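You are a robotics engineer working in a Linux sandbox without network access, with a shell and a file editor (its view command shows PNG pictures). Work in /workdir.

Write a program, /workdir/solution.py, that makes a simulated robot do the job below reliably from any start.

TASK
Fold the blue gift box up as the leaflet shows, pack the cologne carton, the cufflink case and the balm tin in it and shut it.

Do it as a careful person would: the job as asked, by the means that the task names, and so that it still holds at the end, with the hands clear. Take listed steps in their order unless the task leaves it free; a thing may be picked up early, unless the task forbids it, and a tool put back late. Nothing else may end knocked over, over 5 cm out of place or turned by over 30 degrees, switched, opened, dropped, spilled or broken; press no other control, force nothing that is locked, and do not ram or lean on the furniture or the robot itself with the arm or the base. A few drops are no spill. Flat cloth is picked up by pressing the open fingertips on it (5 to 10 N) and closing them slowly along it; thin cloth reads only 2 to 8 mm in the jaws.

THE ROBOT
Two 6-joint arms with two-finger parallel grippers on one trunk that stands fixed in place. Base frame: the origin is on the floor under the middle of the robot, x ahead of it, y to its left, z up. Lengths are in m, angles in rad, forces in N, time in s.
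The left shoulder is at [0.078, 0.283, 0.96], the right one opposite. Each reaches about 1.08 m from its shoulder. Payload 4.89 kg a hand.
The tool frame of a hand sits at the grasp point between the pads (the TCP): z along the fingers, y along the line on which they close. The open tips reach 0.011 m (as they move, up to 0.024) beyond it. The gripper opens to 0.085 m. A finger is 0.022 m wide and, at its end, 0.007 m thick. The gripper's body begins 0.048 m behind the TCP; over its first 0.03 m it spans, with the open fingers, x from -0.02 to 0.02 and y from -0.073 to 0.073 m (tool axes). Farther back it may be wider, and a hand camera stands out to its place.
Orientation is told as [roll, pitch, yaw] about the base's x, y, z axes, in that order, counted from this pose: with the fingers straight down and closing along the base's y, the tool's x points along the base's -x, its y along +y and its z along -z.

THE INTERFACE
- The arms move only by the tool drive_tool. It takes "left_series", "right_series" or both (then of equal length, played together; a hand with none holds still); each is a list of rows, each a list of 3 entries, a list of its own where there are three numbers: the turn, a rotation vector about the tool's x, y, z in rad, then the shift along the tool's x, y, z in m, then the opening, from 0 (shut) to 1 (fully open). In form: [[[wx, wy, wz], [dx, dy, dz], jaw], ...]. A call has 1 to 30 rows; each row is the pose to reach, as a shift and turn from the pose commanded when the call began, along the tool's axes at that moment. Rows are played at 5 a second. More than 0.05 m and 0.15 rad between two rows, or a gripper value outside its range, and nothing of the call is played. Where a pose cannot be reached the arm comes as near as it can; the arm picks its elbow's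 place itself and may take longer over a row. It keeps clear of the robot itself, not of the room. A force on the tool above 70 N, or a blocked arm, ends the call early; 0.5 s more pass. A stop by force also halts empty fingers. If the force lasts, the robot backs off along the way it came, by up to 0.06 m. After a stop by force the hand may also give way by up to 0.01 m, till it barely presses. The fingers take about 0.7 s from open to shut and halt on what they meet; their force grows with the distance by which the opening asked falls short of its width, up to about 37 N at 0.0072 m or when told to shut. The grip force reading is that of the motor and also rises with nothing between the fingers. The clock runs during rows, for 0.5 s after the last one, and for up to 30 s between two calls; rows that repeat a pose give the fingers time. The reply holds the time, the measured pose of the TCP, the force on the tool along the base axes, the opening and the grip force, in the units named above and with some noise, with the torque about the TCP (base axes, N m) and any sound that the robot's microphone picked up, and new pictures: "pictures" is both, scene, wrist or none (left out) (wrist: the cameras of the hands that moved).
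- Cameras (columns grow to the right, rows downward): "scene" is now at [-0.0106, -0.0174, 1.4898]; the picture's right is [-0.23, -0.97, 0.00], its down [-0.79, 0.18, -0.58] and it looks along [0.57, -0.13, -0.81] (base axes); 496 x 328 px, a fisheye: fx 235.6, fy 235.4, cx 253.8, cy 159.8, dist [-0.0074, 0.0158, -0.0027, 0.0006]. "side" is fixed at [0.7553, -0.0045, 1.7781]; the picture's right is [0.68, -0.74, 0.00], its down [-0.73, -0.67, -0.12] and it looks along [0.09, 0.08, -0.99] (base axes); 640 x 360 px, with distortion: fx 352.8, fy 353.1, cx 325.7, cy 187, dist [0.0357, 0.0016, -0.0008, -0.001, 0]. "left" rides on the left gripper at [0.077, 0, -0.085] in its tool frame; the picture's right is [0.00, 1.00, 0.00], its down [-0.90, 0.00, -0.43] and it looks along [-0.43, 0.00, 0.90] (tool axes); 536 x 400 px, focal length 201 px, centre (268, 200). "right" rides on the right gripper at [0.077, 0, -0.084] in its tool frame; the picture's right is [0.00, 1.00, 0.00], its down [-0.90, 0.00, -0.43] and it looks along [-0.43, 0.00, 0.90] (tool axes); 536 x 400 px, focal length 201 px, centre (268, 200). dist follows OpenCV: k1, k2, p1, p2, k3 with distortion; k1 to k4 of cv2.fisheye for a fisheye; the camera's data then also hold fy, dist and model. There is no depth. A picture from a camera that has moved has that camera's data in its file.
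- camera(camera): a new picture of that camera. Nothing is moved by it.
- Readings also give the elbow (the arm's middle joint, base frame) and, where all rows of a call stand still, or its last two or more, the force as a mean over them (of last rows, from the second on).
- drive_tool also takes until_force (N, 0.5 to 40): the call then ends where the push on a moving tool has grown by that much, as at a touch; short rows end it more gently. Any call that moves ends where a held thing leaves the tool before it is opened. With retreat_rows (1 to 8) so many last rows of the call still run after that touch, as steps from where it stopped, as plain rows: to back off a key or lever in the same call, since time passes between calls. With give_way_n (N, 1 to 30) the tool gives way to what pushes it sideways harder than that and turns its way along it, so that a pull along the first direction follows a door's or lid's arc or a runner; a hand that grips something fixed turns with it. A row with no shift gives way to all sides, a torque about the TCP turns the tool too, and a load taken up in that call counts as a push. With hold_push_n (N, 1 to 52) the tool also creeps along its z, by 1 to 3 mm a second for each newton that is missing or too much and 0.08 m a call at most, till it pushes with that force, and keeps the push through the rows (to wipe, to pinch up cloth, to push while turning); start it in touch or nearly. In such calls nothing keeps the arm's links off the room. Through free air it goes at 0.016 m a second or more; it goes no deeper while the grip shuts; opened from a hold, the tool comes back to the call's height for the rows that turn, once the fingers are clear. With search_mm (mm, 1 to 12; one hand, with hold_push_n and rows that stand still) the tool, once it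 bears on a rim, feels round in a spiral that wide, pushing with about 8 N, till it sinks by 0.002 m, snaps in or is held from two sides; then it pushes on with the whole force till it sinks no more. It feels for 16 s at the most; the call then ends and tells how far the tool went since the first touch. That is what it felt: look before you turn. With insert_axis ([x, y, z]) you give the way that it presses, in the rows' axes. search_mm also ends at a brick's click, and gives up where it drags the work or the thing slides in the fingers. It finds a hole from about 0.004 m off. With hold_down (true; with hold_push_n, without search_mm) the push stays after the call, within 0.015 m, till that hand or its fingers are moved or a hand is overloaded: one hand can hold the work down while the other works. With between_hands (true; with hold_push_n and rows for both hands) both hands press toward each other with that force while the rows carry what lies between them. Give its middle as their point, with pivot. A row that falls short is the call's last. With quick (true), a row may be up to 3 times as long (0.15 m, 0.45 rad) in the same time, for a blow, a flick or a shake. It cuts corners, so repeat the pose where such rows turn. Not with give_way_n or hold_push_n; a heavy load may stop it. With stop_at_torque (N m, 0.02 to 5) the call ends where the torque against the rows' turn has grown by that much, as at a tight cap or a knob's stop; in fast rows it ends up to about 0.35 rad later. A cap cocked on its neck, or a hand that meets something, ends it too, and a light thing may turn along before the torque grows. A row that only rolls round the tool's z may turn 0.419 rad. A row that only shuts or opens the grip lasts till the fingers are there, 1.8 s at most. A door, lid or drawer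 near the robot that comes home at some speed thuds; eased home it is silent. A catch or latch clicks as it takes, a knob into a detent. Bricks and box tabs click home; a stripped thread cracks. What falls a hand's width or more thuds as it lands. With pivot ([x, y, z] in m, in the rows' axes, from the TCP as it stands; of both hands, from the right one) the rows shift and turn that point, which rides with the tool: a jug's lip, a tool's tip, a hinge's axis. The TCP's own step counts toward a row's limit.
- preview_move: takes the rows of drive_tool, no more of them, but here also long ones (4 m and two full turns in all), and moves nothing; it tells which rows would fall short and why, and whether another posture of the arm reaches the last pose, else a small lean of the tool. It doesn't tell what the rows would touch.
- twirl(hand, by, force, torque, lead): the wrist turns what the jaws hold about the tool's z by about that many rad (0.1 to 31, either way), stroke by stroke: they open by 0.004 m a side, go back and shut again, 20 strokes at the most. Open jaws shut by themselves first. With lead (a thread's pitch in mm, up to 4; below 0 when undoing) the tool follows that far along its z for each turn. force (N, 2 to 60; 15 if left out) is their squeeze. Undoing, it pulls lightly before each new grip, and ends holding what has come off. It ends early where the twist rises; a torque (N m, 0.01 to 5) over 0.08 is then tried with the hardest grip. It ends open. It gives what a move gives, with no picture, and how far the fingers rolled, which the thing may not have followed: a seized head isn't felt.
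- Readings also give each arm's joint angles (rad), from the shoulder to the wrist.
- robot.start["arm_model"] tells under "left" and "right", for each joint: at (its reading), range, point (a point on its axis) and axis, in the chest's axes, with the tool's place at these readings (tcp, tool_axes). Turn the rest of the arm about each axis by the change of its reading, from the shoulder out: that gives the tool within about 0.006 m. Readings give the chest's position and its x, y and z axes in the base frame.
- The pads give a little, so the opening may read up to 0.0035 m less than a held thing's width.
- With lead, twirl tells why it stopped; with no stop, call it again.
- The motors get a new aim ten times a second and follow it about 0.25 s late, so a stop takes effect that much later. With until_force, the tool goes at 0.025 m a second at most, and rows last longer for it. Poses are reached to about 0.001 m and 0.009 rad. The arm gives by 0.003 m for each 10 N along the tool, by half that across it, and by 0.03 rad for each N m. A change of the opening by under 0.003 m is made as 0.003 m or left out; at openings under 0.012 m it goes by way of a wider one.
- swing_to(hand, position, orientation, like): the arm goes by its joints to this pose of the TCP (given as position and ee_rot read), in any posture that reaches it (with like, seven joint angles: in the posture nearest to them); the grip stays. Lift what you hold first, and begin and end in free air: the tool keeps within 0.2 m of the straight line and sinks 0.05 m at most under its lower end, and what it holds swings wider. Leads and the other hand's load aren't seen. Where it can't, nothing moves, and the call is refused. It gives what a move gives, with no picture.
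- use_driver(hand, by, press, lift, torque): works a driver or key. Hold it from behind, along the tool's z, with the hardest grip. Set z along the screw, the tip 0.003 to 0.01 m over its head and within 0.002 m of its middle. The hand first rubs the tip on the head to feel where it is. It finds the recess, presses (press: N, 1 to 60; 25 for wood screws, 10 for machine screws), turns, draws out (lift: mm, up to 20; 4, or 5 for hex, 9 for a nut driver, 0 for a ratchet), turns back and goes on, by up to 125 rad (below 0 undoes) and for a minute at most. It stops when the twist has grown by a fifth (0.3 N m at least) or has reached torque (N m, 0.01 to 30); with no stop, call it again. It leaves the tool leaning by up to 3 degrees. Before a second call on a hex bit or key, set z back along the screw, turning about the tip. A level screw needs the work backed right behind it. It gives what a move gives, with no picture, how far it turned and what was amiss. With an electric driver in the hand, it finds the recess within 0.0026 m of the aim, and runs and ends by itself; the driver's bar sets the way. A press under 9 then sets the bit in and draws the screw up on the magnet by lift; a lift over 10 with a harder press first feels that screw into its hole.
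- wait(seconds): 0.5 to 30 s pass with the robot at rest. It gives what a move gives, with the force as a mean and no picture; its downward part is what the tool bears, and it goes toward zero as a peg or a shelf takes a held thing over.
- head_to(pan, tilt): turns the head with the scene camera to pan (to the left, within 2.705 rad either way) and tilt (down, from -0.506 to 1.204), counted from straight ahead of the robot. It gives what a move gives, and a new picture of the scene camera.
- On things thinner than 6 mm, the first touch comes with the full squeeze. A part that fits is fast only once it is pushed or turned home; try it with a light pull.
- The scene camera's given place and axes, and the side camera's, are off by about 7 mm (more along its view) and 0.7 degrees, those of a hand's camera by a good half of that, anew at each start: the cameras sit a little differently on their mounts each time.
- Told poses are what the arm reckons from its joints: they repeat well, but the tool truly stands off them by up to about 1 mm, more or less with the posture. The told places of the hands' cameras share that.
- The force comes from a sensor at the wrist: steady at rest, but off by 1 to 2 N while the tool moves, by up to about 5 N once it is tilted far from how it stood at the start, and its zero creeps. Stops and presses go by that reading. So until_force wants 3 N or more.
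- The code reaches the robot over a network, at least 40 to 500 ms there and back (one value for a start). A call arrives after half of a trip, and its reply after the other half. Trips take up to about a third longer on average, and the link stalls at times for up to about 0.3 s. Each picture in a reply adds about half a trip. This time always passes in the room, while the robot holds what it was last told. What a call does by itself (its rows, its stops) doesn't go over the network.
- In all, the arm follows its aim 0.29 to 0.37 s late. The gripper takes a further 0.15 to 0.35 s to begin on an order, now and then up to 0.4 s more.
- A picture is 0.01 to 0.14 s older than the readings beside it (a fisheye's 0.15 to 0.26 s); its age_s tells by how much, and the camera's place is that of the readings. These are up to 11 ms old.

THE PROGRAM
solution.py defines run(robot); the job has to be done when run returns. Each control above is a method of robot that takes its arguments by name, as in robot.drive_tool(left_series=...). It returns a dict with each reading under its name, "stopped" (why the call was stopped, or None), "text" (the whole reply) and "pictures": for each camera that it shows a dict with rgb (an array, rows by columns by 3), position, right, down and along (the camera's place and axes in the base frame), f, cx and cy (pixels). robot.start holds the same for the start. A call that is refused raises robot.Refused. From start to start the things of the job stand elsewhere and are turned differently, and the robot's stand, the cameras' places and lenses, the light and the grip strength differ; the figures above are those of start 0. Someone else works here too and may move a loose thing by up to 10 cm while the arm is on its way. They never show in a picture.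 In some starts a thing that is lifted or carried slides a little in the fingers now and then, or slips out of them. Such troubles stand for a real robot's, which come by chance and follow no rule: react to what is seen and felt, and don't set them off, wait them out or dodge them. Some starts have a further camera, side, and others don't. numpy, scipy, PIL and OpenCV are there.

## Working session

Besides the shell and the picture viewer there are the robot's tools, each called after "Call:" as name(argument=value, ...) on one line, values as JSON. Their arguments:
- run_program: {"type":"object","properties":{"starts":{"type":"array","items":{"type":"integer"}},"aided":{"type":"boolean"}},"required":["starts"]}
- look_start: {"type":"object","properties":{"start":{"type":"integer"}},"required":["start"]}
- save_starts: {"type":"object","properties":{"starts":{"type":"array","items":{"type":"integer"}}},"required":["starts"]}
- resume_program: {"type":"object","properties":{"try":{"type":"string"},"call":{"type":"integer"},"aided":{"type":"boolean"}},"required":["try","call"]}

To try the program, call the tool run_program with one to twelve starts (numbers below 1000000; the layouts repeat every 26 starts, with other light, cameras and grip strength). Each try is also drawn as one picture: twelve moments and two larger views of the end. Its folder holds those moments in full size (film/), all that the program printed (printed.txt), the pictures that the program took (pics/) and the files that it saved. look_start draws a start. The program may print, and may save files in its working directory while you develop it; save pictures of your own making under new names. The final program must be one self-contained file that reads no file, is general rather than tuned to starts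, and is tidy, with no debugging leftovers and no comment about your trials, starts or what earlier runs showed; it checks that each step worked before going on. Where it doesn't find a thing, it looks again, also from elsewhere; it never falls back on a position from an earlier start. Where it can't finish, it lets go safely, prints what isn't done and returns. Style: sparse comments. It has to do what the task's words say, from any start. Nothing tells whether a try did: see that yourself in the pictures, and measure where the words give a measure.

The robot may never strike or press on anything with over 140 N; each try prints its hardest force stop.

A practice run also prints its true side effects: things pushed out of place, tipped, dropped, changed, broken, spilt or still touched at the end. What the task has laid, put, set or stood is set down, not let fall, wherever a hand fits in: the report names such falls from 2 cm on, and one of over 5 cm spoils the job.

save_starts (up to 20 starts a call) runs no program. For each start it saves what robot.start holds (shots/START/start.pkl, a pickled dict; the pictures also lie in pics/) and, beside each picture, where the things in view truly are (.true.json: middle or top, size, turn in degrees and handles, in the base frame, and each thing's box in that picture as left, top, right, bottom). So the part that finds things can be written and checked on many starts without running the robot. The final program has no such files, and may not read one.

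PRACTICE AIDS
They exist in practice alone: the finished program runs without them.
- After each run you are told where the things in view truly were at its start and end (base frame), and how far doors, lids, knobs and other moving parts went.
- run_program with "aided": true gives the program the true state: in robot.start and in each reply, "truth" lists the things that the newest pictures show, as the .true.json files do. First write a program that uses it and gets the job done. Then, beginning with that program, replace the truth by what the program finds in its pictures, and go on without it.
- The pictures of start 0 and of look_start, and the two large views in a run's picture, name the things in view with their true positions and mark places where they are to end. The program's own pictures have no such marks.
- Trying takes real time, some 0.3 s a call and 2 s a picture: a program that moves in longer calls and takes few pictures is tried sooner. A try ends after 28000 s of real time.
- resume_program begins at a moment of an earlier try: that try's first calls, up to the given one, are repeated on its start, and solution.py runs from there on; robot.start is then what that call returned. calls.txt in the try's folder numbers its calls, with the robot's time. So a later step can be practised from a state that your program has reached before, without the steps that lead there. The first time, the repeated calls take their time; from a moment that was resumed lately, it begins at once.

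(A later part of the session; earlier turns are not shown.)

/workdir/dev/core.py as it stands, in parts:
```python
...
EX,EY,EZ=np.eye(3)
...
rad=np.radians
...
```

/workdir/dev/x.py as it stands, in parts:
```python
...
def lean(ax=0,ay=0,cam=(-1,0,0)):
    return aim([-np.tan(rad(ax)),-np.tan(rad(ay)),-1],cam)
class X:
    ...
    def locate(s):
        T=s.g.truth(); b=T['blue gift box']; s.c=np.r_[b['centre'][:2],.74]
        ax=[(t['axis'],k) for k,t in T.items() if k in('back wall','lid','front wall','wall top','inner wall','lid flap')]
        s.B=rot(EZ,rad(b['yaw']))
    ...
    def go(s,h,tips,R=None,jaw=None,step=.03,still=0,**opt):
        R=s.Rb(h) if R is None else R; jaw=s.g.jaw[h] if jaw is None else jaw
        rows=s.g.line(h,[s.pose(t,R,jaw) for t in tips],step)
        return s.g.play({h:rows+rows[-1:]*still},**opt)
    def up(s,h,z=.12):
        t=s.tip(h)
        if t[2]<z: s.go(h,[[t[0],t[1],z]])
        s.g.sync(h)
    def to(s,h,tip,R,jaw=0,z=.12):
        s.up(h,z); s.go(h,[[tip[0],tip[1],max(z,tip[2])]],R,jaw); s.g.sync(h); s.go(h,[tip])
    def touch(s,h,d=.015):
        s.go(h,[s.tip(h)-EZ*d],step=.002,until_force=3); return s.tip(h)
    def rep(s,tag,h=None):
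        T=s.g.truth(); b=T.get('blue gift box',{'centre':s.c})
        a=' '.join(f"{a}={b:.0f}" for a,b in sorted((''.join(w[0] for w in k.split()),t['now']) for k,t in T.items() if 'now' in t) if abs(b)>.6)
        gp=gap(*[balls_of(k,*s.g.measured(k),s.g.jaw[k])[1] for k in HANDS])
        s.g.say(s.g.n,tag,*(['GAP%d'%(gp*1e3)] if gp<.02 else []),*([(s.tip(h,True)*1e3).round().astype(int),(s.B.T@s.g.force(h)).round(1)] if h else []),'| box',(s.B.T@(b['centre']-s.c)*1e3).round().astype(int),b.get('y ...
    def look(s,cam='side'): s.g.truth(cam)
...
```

```bash
cd /workdir; dev/lg
```

```text
runs/015_start15
7 hold [10  0  4] [-7.8  0.9 28.5] | box [0 0 1] -10.0 0 
8 hold [10  0  4] [-8.4  0.7 31. ] | box [0 0 1] -10.0 0 
13 edge [-155    0    1] [-8.   0.2  1.2] | box [1 0 1] -10.0 0 
14 lift [-153   -1    6] [-7.7  1.1 -1.6] | box [1 0 1] -10.0 0 ls=6
15 lift [-150    0   17] [-11.7  -2.6  -0.4] | box [3 1 1] -10.0 0 ls=18
16 lift [-145    0   28] [-13.   -2.7   3.5] | box [3 1 1] -10.0 0 ls=31
17 lift [-137    0   39] [-10.2  -0.8   5.5] | box [3 1 1] -10.0 0 ls=46
20 rel [-167    0    3] [-0.3  0.2  0.5] | box [0 0 1] -10.0 0 ls=19
21 push GAP11 [-121    1   38] [-3.3 -0.1  1. ] | box [0 0 1] -10.0 0 ls=70
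22 110 [-90 -40  40] [-3.7  0.5  1.4] | box [0 0 1] -10.0 0 ls=110
23 125 [-80 -40  35] [-3.8 -0.5  1. ] | box [0 0 1] -10.0 0 ls=126
24 132 [-76 -40  32] [-3.9 -0.4  1. ] | box [0 0 1] -10.0 0 ls=133
25 138 [-74 -40  30] [-5.9 -0.6  4.1] | box [0 0 1] -10.0 0 lbe=-5 lfe=-5 ls=137
26 144 [-72 -40  27] [-7.3 -0.9  6.8] | box [0 0 1] -10.0 0 lbe=-14 lfe=-14 ls=141
27 150 [-70 -40  25] [-10.6  -1.4  10.6] | box [0 0 1] -10.0 0 lbe=-26 lfe=-26 ls=146
29 rel [-138  -40  120] [-1.  -0.1 -0.4] | box [0 0 1] -10.0 0 lbe=-10 lfe=-10 ls=83
37 hold [-9 -1  4] [-8.1  1.1 29.2] | box [-2  1  1] -10.0 0 lbe=-10 lfe=-10 ls=83
38 hold [-6  0  4] [-12.7   3.2  31.7] | box [1 0 1] -10.0 0 lbe=-10 lfe=-10 ls=83
41 edge [158   0   0] [ 6.7  0.8 -0. ] | box [2 0 1] -10.0 0 lbe=-10 lfe=-10 ls=83
42 lift [157   0   9] [ 9.5  1.  -0.6] | box [2 0 1] -10.0 0 lbe=-10 lfe=-10 ls=83 rs=9
43 lift [154   0  20] [11.6 -1.3  0.1] | box [2 0 1] -10.0 0 lbe=-10 lfe=-10 ls=83 rs=21
44 lift [148   0  31] [12.1 -0.8  3.8] | box [2 0 1] -10.0 0 lbe=-10 lfe=-10 ls=83 rs=35
45 lift [141   0  40] [ 9.3 -1.3  4.9] | box [2 0 1] -10.0 0 lbe=-10 lfe=-10 ls=83 rs=48
48 rel [166   0   2] [-0.1 -0.2  0.4] | box [0 0 1] -10.0 0 lbe=-10 lfe=-10 ls=83 rs=21
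49 push [121   0  38] [3.2 0.1 0.3] | box [0 0 1] -10.0 0 lbe=-10 lfe=-10 ls=83 rs=71
50 110 [ 90 -40  39] [ 2.7 -0.  -0.1] | box [0 0 1] -10.0 0 lbe=-10 lfe=-10 ls=83 rs=112
51 125 [ 80 -40  34] [2.3 0.1 1.4] | box [0 0 1] -10.0 0 lbe=-10 lfe=-10 ls=83 rs=127
52 132 [ 76 -40  32] [ 2.2 -0.4  1.4] | box [0 0 1] -10.0 0 lbe=-10 lfe=-10 ls=83 rs=134
53 138 [ 75 -40  30] [ 4.7 -0.3  4.5] | box [0 0 1] -10.0 0 lbe=-10 lfe=-10 ls=83 rbe=-5 rfe=-5 rs=138
54 held [ 74 -40  29] [ 3.8 -0.5  4.3] | box [0 0 1] -10.0 0 lbe=-10 lfe=-10 ls=83 rbe=-7 rfe=-7 rs=138
56 rel [137 -40 120] [-1.  -0.4 -0.2] | box [0 0 1] -10.0 0 lbe=-10 lfe=-10 ls=83 rbe=-1 rfe=-1 rs=82
```

```bash
cd /workdir; ls dev runs v; cat dev/core.py; cat dev/kin.py; cat dev/x.py; cat dev/r.py; cat dev/mk.sh dev/lg
```

```text
dev:
blank.pkl
core.py
e1.py
e2.py
kin.py
lg
mk.sh
prev.pkl
r.py
x.py

runs:
003_start0
004_start15
005_start15
006_start15
007_start15
008_start15
009_start15
010_start15
011_start10
012_start5
013_start15
014_start14
015_start15

v:
a.png
scene0.png
scene1.png
scene2.png
side0.png
side1.png
side2.png
import numpy as np, cv2, pickle, time
from scipy.spatial.transform import Rotation as Rot
HANDS=('left','right')
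EX,EY,EZ=np.eye(3)
R0=np.diag([-1.,1,-1])
rad=np.radians
def rot(axis,a):
    return cv2.Rodrigues(np.asarray(axis,float)*float(a))[0]
def rotvec(R): return Rot.from_matrix(R).as_rotvec()
def unit(v):
    v=np.asarray(v,float); return v/np.linalg.norm(v)
def aim(z,x):
    z=unit(z); x=unit(np.asarray(x,float)-z*np.dot(x,z))
    return np.c_[x,np.cross(z,x),z]
def tip_reach(jaw):
    return float(np.interp(jaw,[0,.25,.5,.75,1],[.024,.0235,.0215,.0175,.011]))
class Rig:
    def __init__(s,robot):
        s.robot=robot; s.last=robot.start; s.p={}; s.R={}; s.jaw={}
        for h in HANDS:
            s.p[h],s.R[h]=s.measured(h); s.jaw[h]=min(1.,s.last[h+'_grip_width']/.085)
        s.log=open('log.txt','w'); s.n=0
    def say(s,*a):
        print(*a,file=s.log,flush=True)
    def measured(s,h):
        return np.array(s.last[h+'_position']),Rot.from_euler('xyz',s.last[h+'_ee_rot']).as_matrix()@R0
    def force(s,h): return np.array(s.last.get(h+'_mean force',s.last[h+'_contact_force']))
    def play(s,paths,**opt):
        n=max(len(v) for v in paths.values())
        paths={h:list(v)+[v[-1]]*(n-len(v)) for h,v in paths.items()}
        for a in range(0,n,30):
            args={}
            for h,v in paths.items():
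                args[h+'_series']=[[rotvec(s.R[h].T@R).tolist(),(s.R[h].T@(p-s.p[h])).tolist(),float(j)] for p,R,j in v[a:a+30]]
            s.last=s.robot.drive_tool(**args,**opt); s.n+=1
            extra=[l[:90] for l in s.last['text'].split('tilt:')[-1].split('\n')[1:] if 'as was asked' not in l]
            short=False
            for h,v in paths.items():
                s.p[h],s.R[h],s.jaw[h]=v[a:a+30][-1]
                p,R=s.measured(h); f=s.force(h); err=p-s.p[h]; er=rotvec(R@s.R[h].T)
                if s.last['stopped'] or 'hold_push_n' in opt: s.p[h]=p
                elif np.linalg.norm(err)>.004+.0006*np.linalg.norm(f) or np.linalg.norm(er)>.05:
                    s.say('SHORT',s.n,h,(err*1e3).round(1),np.degrees(er).round(1),f); s.p[h],s.R[h]=p,R; short=True
                if s.last['stopped'] and np.linalg.norm(er)>.02: s.R[h]=R
            if extra: s.say('  !!',s.n,extra)
            if s.last['stopped'] or short: return False
        return True
    def sync(s,h):
        p,R=s.measured(h)
        if np.linalg.norm(p-s.p[h])>.0013: s.p[h]=p
        if np.linalg.norm(rotvec(R@s.R[h].T))>.012: s.R[h]=R
    def line(s,h,keys,step=.03,turn=.12):
        p0,Ra,j0=s.p[h],s.R[h],s.jaw[h]; out=[]
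        for k in keys:
            p1=np.asarray(k[0],float); Rb=Ra if len(k)<2 or k[1] is None else k[1]; j1=j0 if len(k)<3 else k[2]
            rv=rotvec(Ra.T@Rb)
            n=int(max(1,np.ceil(np.linalg.norm(p1-p0)/step),np.ceil(np.linalg.norm(rv)/turn)))
            out+=[(p0+(p1-p0)*i/n,Ra@rot(rv,i/n),j1) for i in range(1,n+1)]
            p0,Ra,j0=p1,Rb,j1
        return out
    def go(s,h,*keys,step=.03,**opt):
        return s.play({h:s.line(h,keys,step)},**opt)
    def truth(s,cam=None):
        if cam: s.last=s.robot.camera(camera=cam); s.n+=1
        T=s.last['truth']; T=T['things'] if isinstance(T,dict) else T
        return {t['name'].replace('blue gift box ',''):t for t in T}
    def angles(s,tag='',cam=None):
        T=s.truth(cam); b=T.get('blue gift box',{})
        s.say('  ##',tag,b.get('centre'),b.get('yaw'),b.get('tilt'),' '.join(f"{a}={b}" for a,b in sorted((''.join(w[0] for w in k.split()),t['now']) for k,t in T.items() if 'now' in t) if abs(b)>.05))
        return T
def box_frame(T):
    b=T['blue gift box']; a=[]
    ref={'left lid wing':(-.1065,.1791),'lid flap':(0,.257),'lid':(0,.1763),'inner wall':(0,-.1502),'right lid wing':(.1065,.1791),'left front ear':(-.1182,-.09),'right front ear':(.1182,-.09),'left back ear':(-.1182,.09),'right back ear':(.1182,.09),'blue gift box':(0,0)}
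    ks=[k for k in ref if k in T]
    A=np.array([ref[k] for k in ks]); B=np.array([T[k]['centre'][:2] for k in ks])
    za=(A-A.mean(0))@[1,1j]; zb=(B-B.mean(0))@[1,1j]; yaw=np.angle((zb*za.conj()).sum())
    R=rot(EZ,yaw); c=np.r_[B.mean(0),.74]-R@np.r_[A.mean(0),0]
    return c,R
SHOULDER={'left':np.array([.06,.42,.96]),'right':np.array([.06,-.42,.96])}
UPPER,FORE,OFFSET,WRIST,TOOL=.425,.392,.134,.1,.242
def chain(a,b,r,n):
    return [np.r_[a+(b-a)*t,r] for t in np.linspace(0,1,n)]
def hand_balls(jaw):
    w,t=.0425*jaw,tip_reach(jaw)
    b=[(0,0,z,.041) for z in(-.085,-.115,-.145,-.18)]+[(.081,0,-.095,.029),(.055,0,-.12,.02),(-.042,0,-.12,.02)]
    for s in(-1,1):
        b+=[(0,s*(w+.002),t-.01,.01),(0,s*(w+.003),t-.028,.011),(0,s*(w+.016),t-.05,.017),(0,s*(.036+w*.55),t-.068,.017),(0,s*(.047+w*.25),-.066,.019)]
    return np.array(b)
def posture(h,p,R):
    """Elbow-up posture of an arm: (slack to its limits, the balls that cover its links)."""
    inner=-1 if h=='left' else 1
    O=SHOULDER[h]; z=R[:,2]; w3=p-z*TOOL; d=w3-O; r=np.hypot(d[0],d[1])
    pan=np.arctan2(d[1],d[0])-inner*np.arcsin(min(1,OFFSET/r))
    out=np.array([np.cos(pan),np.sin(pan),0]); side=np.array([-out[1],out[0],0]); n=inner*side
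    a5=np.cross(z,side); bend=np.linalg.norm(a5); a5/=max(bend,1e-6)
    w2=w3-WRIST*a5; w1=w2-.127*n
    u,v=(w1-O)@out,(w1-O)[2]; L=np.hypot(u,v)
    lift=np.arctan2(v,u)+np.arccos(np.clip((UPPER**2+L*L-FORE**2)/(2*UPPER*L),-1,1))
    elbow=O+UPPER*(out*np.cos(lift)+EZ*np.sin(lift))
    roll=np.arctan2(np.cross(a5,-R[:,0])@z,-R[:,0]@a5)
    slack=min(UPPER+FORE-.008-L,L-.25,(2.95-abs(roll))*.1,(bend-.35)*.2)
    balls=chain(O+.138*n,elbow+.138*n,.055,6)+chain(elbow,elbow+.14*n,.062,3)+chain(elbow+.007*n,w1,.042,8)
    balls+=chain(w1-.02*n,w2,.043,4)+chain(w2-.01*a5,w3,.043,3)+chain(w3-.02*z,w3+.03*z,.043,2)
    return slack,np.array(balls),roll
def balls_of(h,p,R,jaw):
    slack,arm,roll=posture(h,p,R); b=hand_balls(jaw); b[:,:3]=p+b[:,:3]@R.T
    return slack,np.vstack([arm,b])
def gap(a,b):
    return (np.linalg.norm(a[:,None,:3]-b[None,:,:3],axis=2)-a[:,None,3]-b[None,:,3]).min()
np.set_printoptions(suppress=True)
def lean(ax=0,ay=0,cam=(-1,0,0)):
    return aim([-np.tan(rad(ax)),-np.tan(rad(ay)),-1],cam)
class X:
    def __init__(s,robot):
        s.g=Rig(robot); s.locate()
    def locate(s):
        T=s.g.truth(); b=T['blue gift box']; s.c=np.r_[b['centre'][:2],.74]
        ax=[(t['axis'],k) for k,t in T.items() if k in('back wall','lid','front wall','wall top','inner wall','lid flap')]
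        s.B=rot(EZ,rad(b['yaw']))
    def pose(s,tip,R,jaw=0):
        Rw=s.B@R; return (s.c+s.B@np.asarray(tip,float)-Rw[:,2]*tip_reach(jaw),Rw,jaw)
    def tip(s,h,meas=False):
        p,R=s.g.measured(h) if meas else (s.g.p[h],s.g.R[h])
        return s.B.T@(p+R[:,2]*tip_reach(s.g.jaw[h])-s.c)
    def Rb(s,h): return s.B.T@s.g.R[h]
    def go(s,h,tips,R=None,jaw=None,step=.03,still=0,**opt):
        R=s.Rb(h) if R is None else R; jaw=s.g.jaw[h] if jaw is None else jaw
        rows=s.g.line(h,[s.pose(t,R,jaw) for t in tips],step)
        return s.g.play({h:rows+rows[-1:]*still},**opt)
    def up(s,h,z=.12):
        t=s.tip(h)
        if t[2]<z: s.go(h,[[t[0],t[1],z]])
        s.g.sync(h)
    def to(s,h,tip,R,jaw=0,z=.12):
        s.up(h,z); s.go(h,[[tip[0],tip[1],max(z,tip[2])]],R,jaw); s.g.sync(h); s.go(h,[tip])
    def touch(s,h,d=.015):
        s.go(h,[s.tip(h)-EZ*d],step=.002,until_force=3); return s.tip(h)
    def rep(s,tag,h=None):
        T=s.g.truth(); b=T.get('blue gift box',{'centre':s.c})
        a=' '.join(f"{a}={b:.0f}" for a,b in sorted((''.join(w[0] for w in k.split()),t['now']) for k,t in T.items() if 'now' in t) if abs(b)>.6)
        gp=gap(*[balls_of(k,*s.g.measured(k),s.g.jaw[k])[1] for k in HANDS])
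        s.g.say(s.g.n,tag,*(['GAP%d'%(gp*1e3)] if gp<.02 else []),*([(s.tip(h,True)*1e3).round().astype(int),(s.B.T@s.g.force(h)).round(1)] if h else []),'| box',(s.B.T@(b['centre']-s.c)*1e3).round().astype(int),b.get('yaw'),b.get('tilt'),a)
    def look(s,cam='side'): s.g.truth(cam)
    def F(s,h): return s.B.T@s.g.force(h)
    def side(s,sg,F='right',K='left',last=(125,135)):
        g=s.g; s.locate(); u=-sg*EX; H=np.array([sg*.0914,0,.0015]); L=.0536
        s.up(F); s.up(K); s.to(K,[-sg*.01,0,.02],lean(0,35))
        s.to(F,H-u*(L+.011+.01)+EZ*.006,lean()); z0=s.touch(F)[2]
        tk=s.touch(K); s.go(K,[tk-EZ*.014],step=.003,still=2); fk=s.F(K); s.rep('hold',K)
        tk=tk-u*.002-fk*[1,1,0]*.0003; s.go(K,[tk-EZ*.015],still=2); s.rep('hold',K)
        t=s.tip(F)+u*.005; f0=s.F(F)
        for i in range(10):
            t=t+u*.002; s.go(F,[t],still=2); f=-(s.F(F)-f0)@u
            if f>4: break
        s.rep('edge',F); t=t+u*(12-f)*.0003
        for seg in([0,2,5,8],[12,16,20],[24,28,32],[36,40,44]):
            s.go(F,[t+u*L*(1-np.cos(rad(a)))+EZ*L*np.sin(rad(a)) for a in seg],still=1); s.rep('lift',F)
            r=u*np.cos(rad(seg[-1]))-EZ*np.sin(rad(seg[-1])); f=-(s.F(F)-f0)@r
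            t=t+r*np.clip((13-f)*.0003,-.002,.002)
        s.go(F,[s.tip(F)-u*.03],step=.01); s.locate(); H[2]+=z0
        arc=lambda a,r:H-u*(r*np.cos(rad(a))+.011)+EZ*r*np.sin(rad(a))
        s.go(K,[s.tip(K)+EZ*.006])
        s.go(F,[arc(0,L+.01)+EZ*.001]); s.rep('rel',F)
        s.go(F,[arc(a,L-.001)-EZ*d for a,d in[(15,.012),(22,.014),(30,.014),(38,.013),(46,.013),(54,.013),(62,.013),(70,.014)]],step=.005); s.rep('push',F)
        H=H-EY*.04
        s.go(F,[arc(a,.04) for a in range(80,111,10)],lean(0,-10),step=.01); s.rep('110',F)
        for a in last:
            s.go(F,[arc(a,.04)],step=.005,still=2); s.rep(a,F)
        if sg>0:
            g.last=g.robot.wait(seconds=20); g.n+=1; s.rep('held',F)
        s.go(F,[arc(a,.04) for a in range(120,59,-15)]+[arc(60,.07)],step=.015); s.up(F); s.rep('rel',F)
def run(robot):
    x=X(robot)
    x.side(-1,last=(125,132,138,144,150))
    x.side(1,last=(125,132,138))
    x.up('left'); x.look(); x.rep('end')
#!/bin/sh
cd /workdir/dev; cat "$@" > ../solution.py; python3 -m py_compile ../solution.py
#!/bin/sh
cd /workdir; d=$(ls -d runs/* | tail -1); echo $d; cat $d/log.txt | cut -c1-${1:-220}
```

View /workdir/start0/pics/000_scene.png

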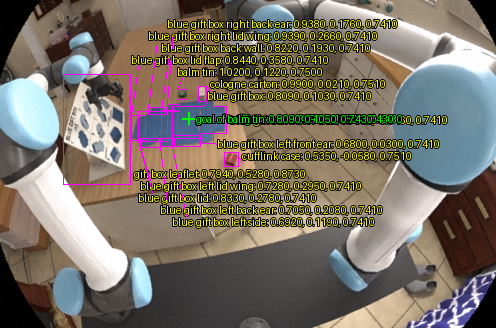

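```bash
cd /workdir; dev/lg; ls runs/015_start15 runs/015_start15/film runs/015_start15/pics; tail -8 runs/015_start15/calls.txt; cat runs/015_start15/printed.txt | tail -30
```

```text
runs/015_start15
7 hold [10  0  4] [-7.8  0.9 28.5] | box [0 0 1] -10.0 0 
8 hold [10  0  4] [-8.4  0.7 31. ] | box [0 0 1] -10.0 0 
13 edge [-155    0    1] [-8.   0.2  1.2] | box [1 0 1] -10.0 0 
14 lift [-153   -1    6] [-7.7  1.1 -1.6] | box [1 0 1] -10.0 0 ls=6
15 lift [-150    0   17] [-11.7  -2.6  -0.4] | box [3 1 1] -10.0 0 ls=18
16 lift [-145    0   28] [-13.   -2.7   3.5] | box [3 1 1] -10.0 0 ls=31
17 lift [-137    0   39] [-10.2  -0.8   5.5] | box [3 1 1] -10.0 0 ls=46
20 rel [-167    0    3] [-0.3  0.2  0.5] | box [0 0 1] -10.0 0 ls=19
21 push GAP11 [-121    1   38] [-3.3 -0.1  1. ] | box [0 0 1] -10.0 0 ls=70
22 110 [-90 -40  40] [-3.7  0.5  1.4] | box [0 0 1] -10.0 0 ls=110
23 125 [-80 -40  35] [-3.8 -0.5  1. ] | box [0 0 1] -10.0 0 ls=126
24 132 [-76 -40  32] [-3.9 -0.4  1. ] | box [0 0 1] -10.0 0 ls=133
25 138 [-74 -40  30] [-5.9 -0.6  4.1] | box [0 0 1] -10.0 0 lbe=-5 lfe=-5 ls=137
26 144 [-72 -40  27] [-7.3 -0.9  6.8] | box [0 0 1] -10.0 0 lbe=-14 lfe=-14 ls=141
27 150 [-70 -40  25] [-10.6  -1.4  10.6] | box [0 0 1] -10.0 0 lbe=-26 lfe=-26 ls=146
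29 rel [-138  -40  120] [-1.  -0.1 -0.4] | box [0 0 1] -10.0 0 lbe=-10 lfe=-10 ls=83
37 hold [-9 -1  4] [-8.1  1.1 29.2] | box [-2  1  1] -10.0 0 lbe=-10 lfe=-10 ls=83
38 hold [-6  0  4] [-12.7   3.2  31.7] | box [1 0 1] -10.0 0 lbe=-10 lfe=-10 ls=83
41 edge [158   0   0] [ 6.7  0.8 -0. ] | box [2 0 1] -10.0 0 lbe=-10 lfe=-10 ls=83
42 lift [157   0   9] [ 9.5  1.  -0.6] | box [2 0 1] -10.0 0 lbe=-10 lfe=-10 ls=83 rs=9
43 lift [154   0  20] [11.6 -1.3  0.1] | box [2 0 1] -10.0 0 lbe=-10 lfe=-10 ls=83 rs=21
44 lift [148   0  31] [12.1 -0.8  3.8] | box [2 0 1] -10.0 0 lbe=-10 lfe=-10 ls=83 rs=35
45 lift [141   0  40] [ 9.3 -1.3  4.9] | box [2 0 1] -10.0 0 lbe=-10 lfe=-10 ls=83 rs=48
48 rel [166   0   2] [-0.1 -0.2  0.4] | box [0 0 1] -10.0 0 lbe=-10 lfe=-10 ls=83 rs=21
49 push [121   0  38] [3.2 0.1 0.3] | box [0 0 1] -10.0 0 lbe=-10 lfe=-10 ls=83 rs=71
50 110 [ 90 -40  39] [ 2.7 -0.  -0.1] | box [0 0 1] -10.0 0 lbe=-10 lfe=-10 ls=83 rs=112
51 125 [ 80 -40  34] [2.3 0.1 1.4] | box [0 0 1] -10.0 0 lbe=-10 lfe=-10 ls=83 rs=127
52 132 [ 76 -40  32] [ 2.2 -0.4  1.4] | box [0 0 1] -10.0 0 lbe=-10 lfe=-10 ls=83 rs=134
53 138 [ 75 -40  30] [ 4.7 -0.3  4.5] | box [0 0 1] -10.0 0 lbe=-10 lfe=-10 ls=83 rbe=-5 rfe=-5 rs=138
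54 held [ 74 -40  29] [ 3.8 -0.5  4.3] | box [0 0 1] -10.0 0 lbe=-10 lfe=-10 ls=83 rbe=-7 rfe=-7 rs=138
56 rel [137 -40 120] [-1.  -0.4 -0.2] | box [0 0 1] -10.0 0 lbe=-10 lfe=-10 ls=83 rbe=-1 rfe=-1 rs=82
runs/015_start15:
calls.txt
film
film.png
log.txt
pics
printed.txt
solution.py

runs/015_start15/film:
00_0s.png
01_15s.png
02_21s.png
03_32s.png
04_45s.png
05_57s.png
06_64s.png
07_78s.png
08_90s.png
09_105s.png
10_112s.png
11_142s.png

runs/015_start15/pics:
000_left.json
000_left.png
000_right.json
000_right.png
000_scene.json
000_scene.png
000_side.json
000_side.png
076_side.json
076_side.png
51 110.0 s drive_tool
52 111.7 s drive_tool
53 113.5 s drive_tool
54 134.4 s wait
55 137.2 s drive_tool
56 138.7 s drive_tool
57 140.9 s drive_tool
58 141.3 s camera
Traceback (most recent call last):
  File "solution.py", line 176, in run
    x.up('left'); x.look(); x.rep('end')
                            ~~~~~^^^^^^^
  File "solution.py", line 141, in rep
    gp=gap(*[balls_of(k,*s.g.measured(k),s.g.jaw[k])[1] for k in HANDS])
                         ~~~~~~~~~~~~^^^
  File "solution.py", line 26, in measured
    return np.array(s.last[h+'_position']),Rot.from_euler('xyz',s.last[h+'_ee_rot']).as_matrix()@R0
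                    ~~~~~~^^^^^^^^^^^^^^^
KeyError: 'left_position'
```

```bash
cd /workdir; python3 -c "
import json
d=json.load(open('shots/15/pics/000_side.true.json')) if __import__('os').path.exists('shots/15/pics/000_side.true.json') else json.load(open('shots/15/pics/000_scene.true.json'))
T=d['things'] if isinstance(d,dict) else d
for t in T: print(t)
"; ls shots/15/pics
```

```text
{'name': 'blue gift box', 'centre': [0.592, -0.046, 0.741], 'size': [0.183, 0.128, 0.003], 'yaw': -10.0, 'tilt': 0, 'foot_top_z': [0.74, 0.743], 'box': [271, 146, 325, 205]}
{'name': 'cologne carton', 'centre': [0.808, -0.024, 0.751], 'size': [0.088, 0.032, 0.023], 'yaw': 67.0, 'tilt': 0, 'foot_top_z': [0.74, 0.763], 'box': [326, 210, 352, 226]}
{'name': 'blue gift box inside', 'top': [0.592, -0.044, 0.743], 'size': [0.156, 0.091], 'yaw': -10.0}
{'name': 'cufflink case', 'centre': [0.386, 0.066, 0.751], 'size': [0.05, 0.04, 0.022], 'yaw': 143.0, 'tilt': 0, 'foot_top_z': [0.74, 0.762], 'box': [283, 107, 294, 121]}
{'name': 'balm tin', 'centre': [0.929, -0.083, 0.75], 'size': [0.049, 0.049, 0.02], 'yaw': 164.0, 'tilt': 0, 'foot_top_z': [0.74, 0.76], 'box': [340, 249, 354, 264]}
{'name': 'blue gift box inner wall', 'centre': [0.566, -0.193, 0.741], 'handles': [[0.563, -0.211, 0.741]], 'moves': 'turns', 'axis': [-0.99, 0.17, 0.0], 'pivot': [0.571, -0.168, 0.741], 'now': -0.0, 'shut_open': [90.0, 0.0], 'box': [244, 169, 277, 218]}
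{'name': 'blue gift box wall top', 'centre': [0.571, -0.164, 0.741], 'moves': 'turns', 'axis': [-0.99, 0.17, 0.0], 'pivot': [0.572, -0.161, 0.741], 'now': -0.0, 'shut_open': [90.0, 0.0], 'box': [256, 168, 279, 212]}
{'name': 'blue gift box right front ear', 'centre': [0.693, -0.154, 0.741], 'handles': [[0.685, -0.176, 0.741]], 'moves': 'turns', 'axis': [-0.99, 0.17, 0.0], 'pivot': [0.698, -0.126, 0.741], 'now': -0.0, 'shut_open': [90.0, 0.0], 'box': [279, 205, 300, 223]}
{'name': 'blue gift box front wall', 'centre': [0.576, -0.135, 0.741], 'moves': 'turns', 'axis': [-0.99, 0.17, 0.0], 'pivot': [0.581, -0.109, 0.741], 'now': -0.0, 'shut_open': [90.0, 0.0], 'box': [258, 160, 293, 212]}
{'name': 'blue gift box left lid wing', 'centre': [0.518, 0.149, 0.741], 'handles': [[0.503, 0.165, 0.741]], 'moves': 'turns', 'axis': [0.17, 0.99, 0.0], 'pivot': [0.536, 0.143, 0.741], 'now': 0.0, 'shut_open': [90.0, 0.0], 'box': [317, 119, 341, 139]}
{'name': 'blue gift box lid', 'centre': [0.622, 0.128, 0.741], 'moves': 'turns', 'axis': [0.99, -0.17, 0.0], 'pivot': [0.612, 0.07, 0.741], 'now': -0.0, 'shut_open': [90.0, 0.0], 'box': [316, 126, 366, 180]}
{'name': 'blue gift box left back ear', 'centre': [0.491, 0.063, 0.741], 'handles': [[0.505, 0.084, 0.741]], 'moves': 'turns', 'axis': [0.99, -0.17, 0.0], 'pivot': [0.485, 0.035, 0.741], 'now': 0.0, 'shut_open': [90.0, 0.0], 'box': [295, 129, 315, 145]}
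{'name': 'blue gift box lid flap', 'centre': [0.636, 0.208, 0.741], 'handles': [[0.638, 0.223, 0.741]], 'moves': 'turns', 'axis': [0.99, -0.17, 0.0], 'pivot': [0.632, 0.186, 0.741], 'now': -0.0, 'shut_open': [90.0, 0.0], 'box': [345, 125, 375, 165]}
{'name': 'blue gift box back wall', 'centre': [0.607, 0.044, 0.741], 'moves': 'turns', 'axis': [0.99, -0.17, 0.0], 'pivot': [0.603, 0.018, 0.741], 'now': -0.0, 'shut_open': [90.0, 0.0], 'box': [302, 139, 338, 188]}
{'name': 'blue gift box right side', 'centre': [0.708, -0.066, 0.741], 'moves': 'turns', 'axis': [-0.17, -0.99, 0.0], 'pivot': [0.682, -0.061, 0.741], 'now': -0.0, 'shut_open': [90.0, 0.0], 'box': [293, 189, 331, 218]}
{'name': 'blue gift box left front ear', 'centre': [0.46, -0.114, 0.741], 'handles': [[0.467, -0.138, 0.741]], 'moves': 'turns', 'axis': [-0.99, 0.17, 0.0], 'pivot': [0.464, -0.085, 0.741], 'now': -0.0, 'shut_open': [90.0, 0.0], 'box': [252, 149, 271, 167]}
000_left.json
000_left.png
000_left.true.json
000_right.json
000_right.png
000_right.true.json
000_scene.json
000_scene.png
000_scene.true.json
000_side.json
000_side.png
000_side.true.json
```

View /workdir/runs/015_start15/pics/076_side.png

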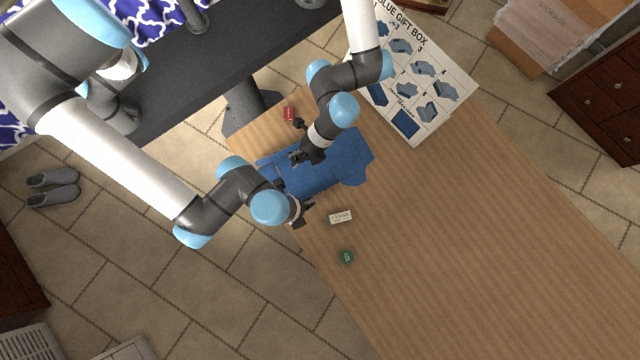

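View /workdir/v/side0.png

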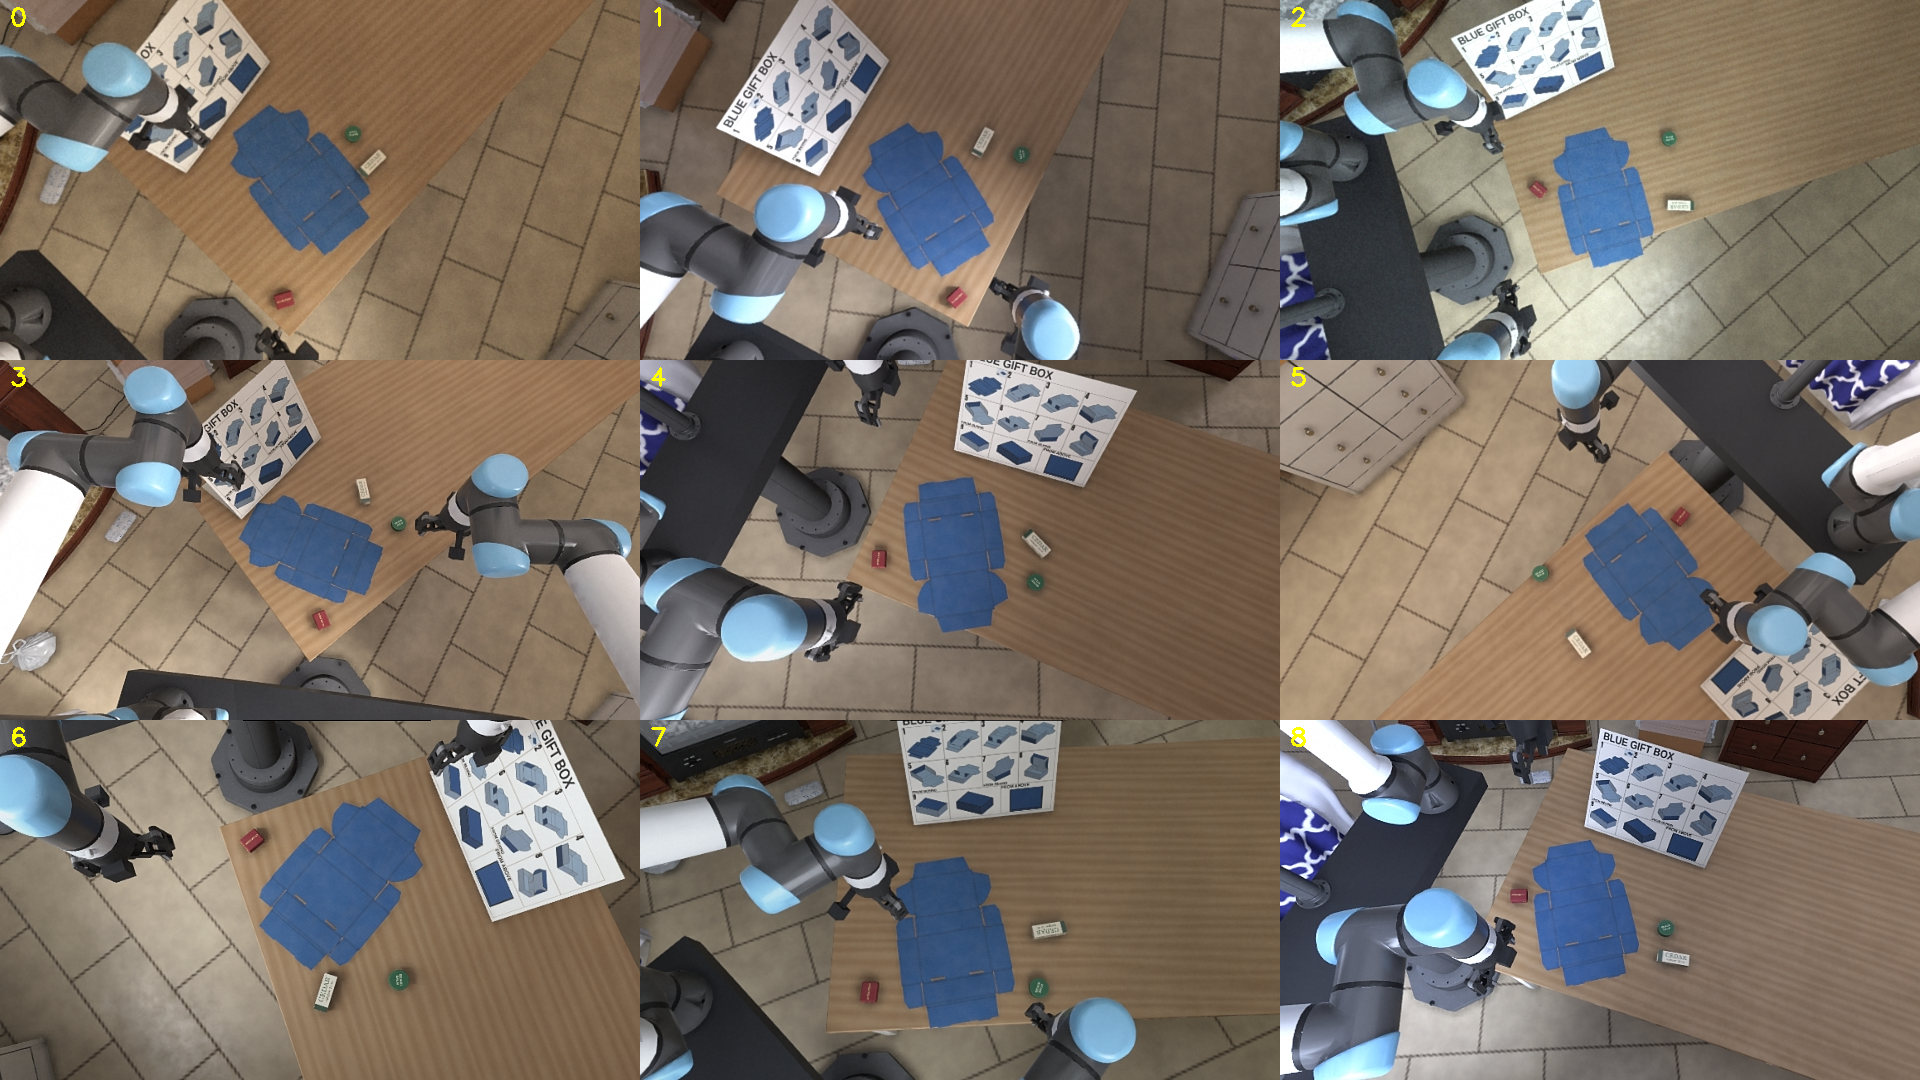

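View /workdir/v/scene0.png

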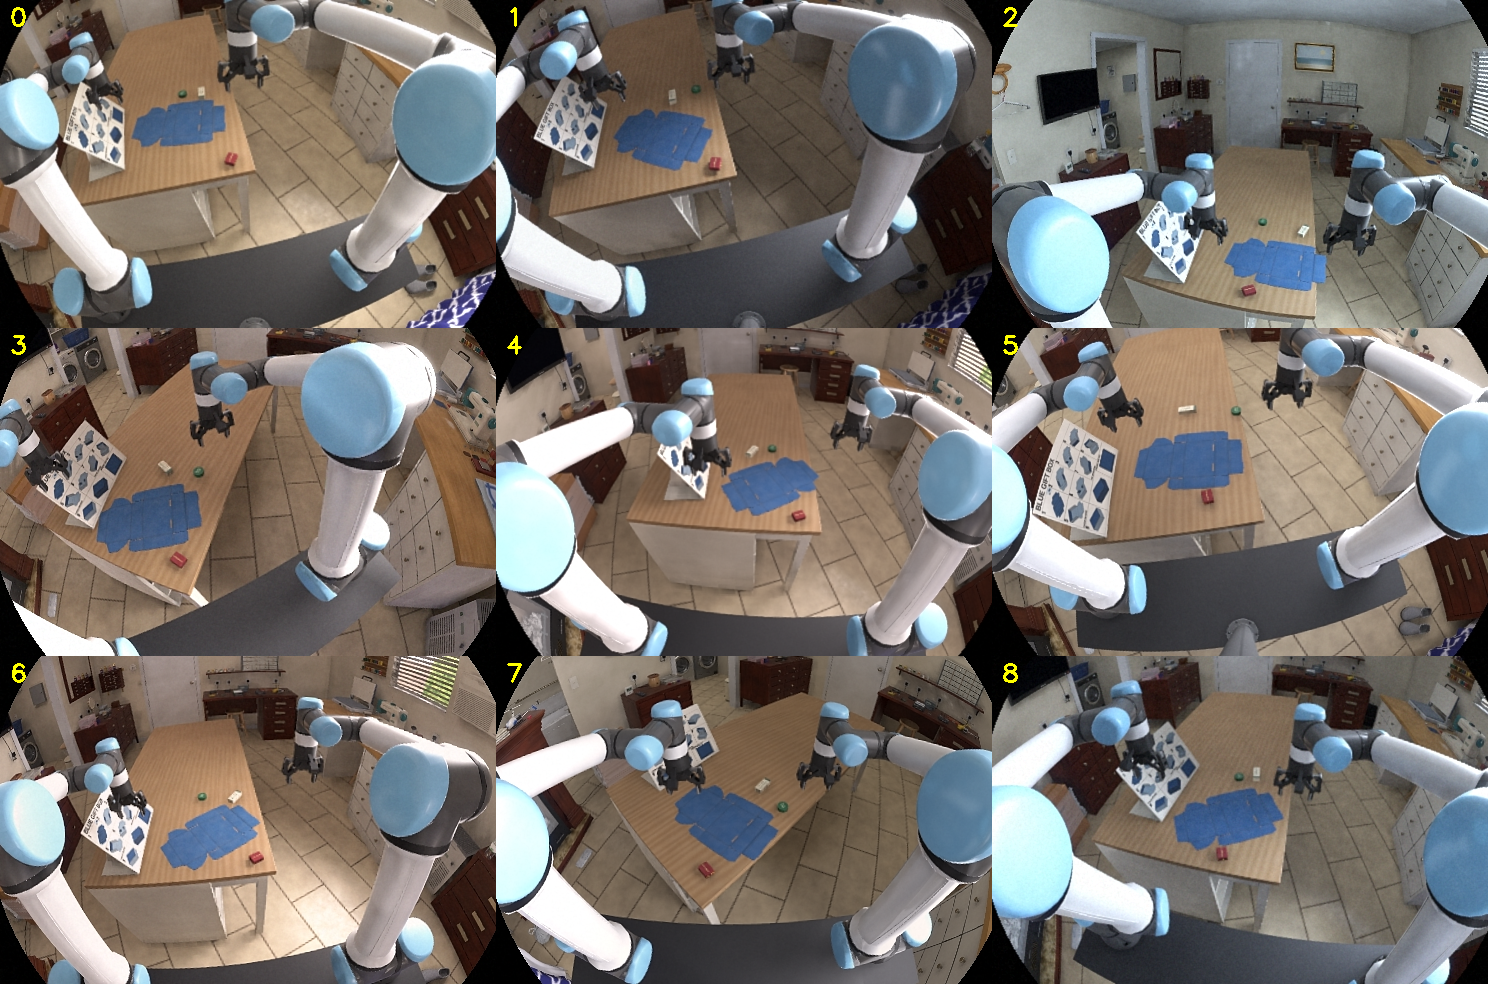

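```bash
cd /workdir; python3 - <<'E'
s=open('dev/core.py').read()
s=s.replace("""        if cam: s.last=s.robot.camera(camera=cam); s.n+=1
""","""        if cam: s.last={**s.last,**s.robot.camera(camera=cam)}; s.n+=1
""")
open('dev/core.py','w').write(s)
E
cat >> dev/x.py <<'E'
    def wait(s,t):
        while t>0: s.g.last=s.g.robot.wait(seconds=min(t,30)); s.g.n+=1; t-=30
    def hold(s,h,at,R,depth=.007,z=.12):
        s.to(h,[at[0],at[1],.012],R,z=z); t=s.touch(h); s.go(h,[t-EZ*depth],step=.003,still=1); s.rep('hold',h)
    def ear(s,sg,e,F,top=170,wait=0,side=85,r=.042,z=.022):
        g=s.g; s.locate(); c,sn=np.cos(rad(side)),np.sin(rad(side))
        n=np.array([-sg*sn,0,c]); H=np.array([sg*(.0914+.04*c),e*.0606,0])
        def at(a,r=r,off=0):
            d=e*EY*np.cos(rad(a))-sg*EX*np.sin(rad(a)); o=e*EY*np.sin(rad(a))+sg*EX*np.cos(rad(a))
            return H+r*d+o*(.0015+off)+np.clip(o*3,-1,1)*[.011,.007,0]+EZ*z
        s.to(F,at(-15,off=.008),lean(),z=.09); s.rep('ear0',F)
        s.go(F,[at(a) for a in range(0,91,15)],step=.015,still=1); s.rep('ear90',F)
        s.go(F,[at(a) for a in np.linspace(100,top,6)],step=.015,still=2); s.rep('ear%d'%top,F)
        if wait: s.wait(wait); s.rep('held',F)
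        s.go(F,[at(a) for a in np.linspace(top,60,7)],step=.015); s.up(F,.09); s.rep('rel',F)
E
cat > dev/r.py <<'E'
def run(robot):
    x=X(robot)
    x.hold('left',[0,.1],lean(0,25))
    x.ear(-1,-1,'right',170)
    x.wait(20); x.rep('later')
    x.ear(1,-1,'right',150,30)
    x.wait(20); x.rep('later')
    x.ear(1,-1,'right',150,90)
    x.look(); x.rep('end')
E
dev/mk.sh core.py kin.py x.py r.py
```

```text
(no output)
```

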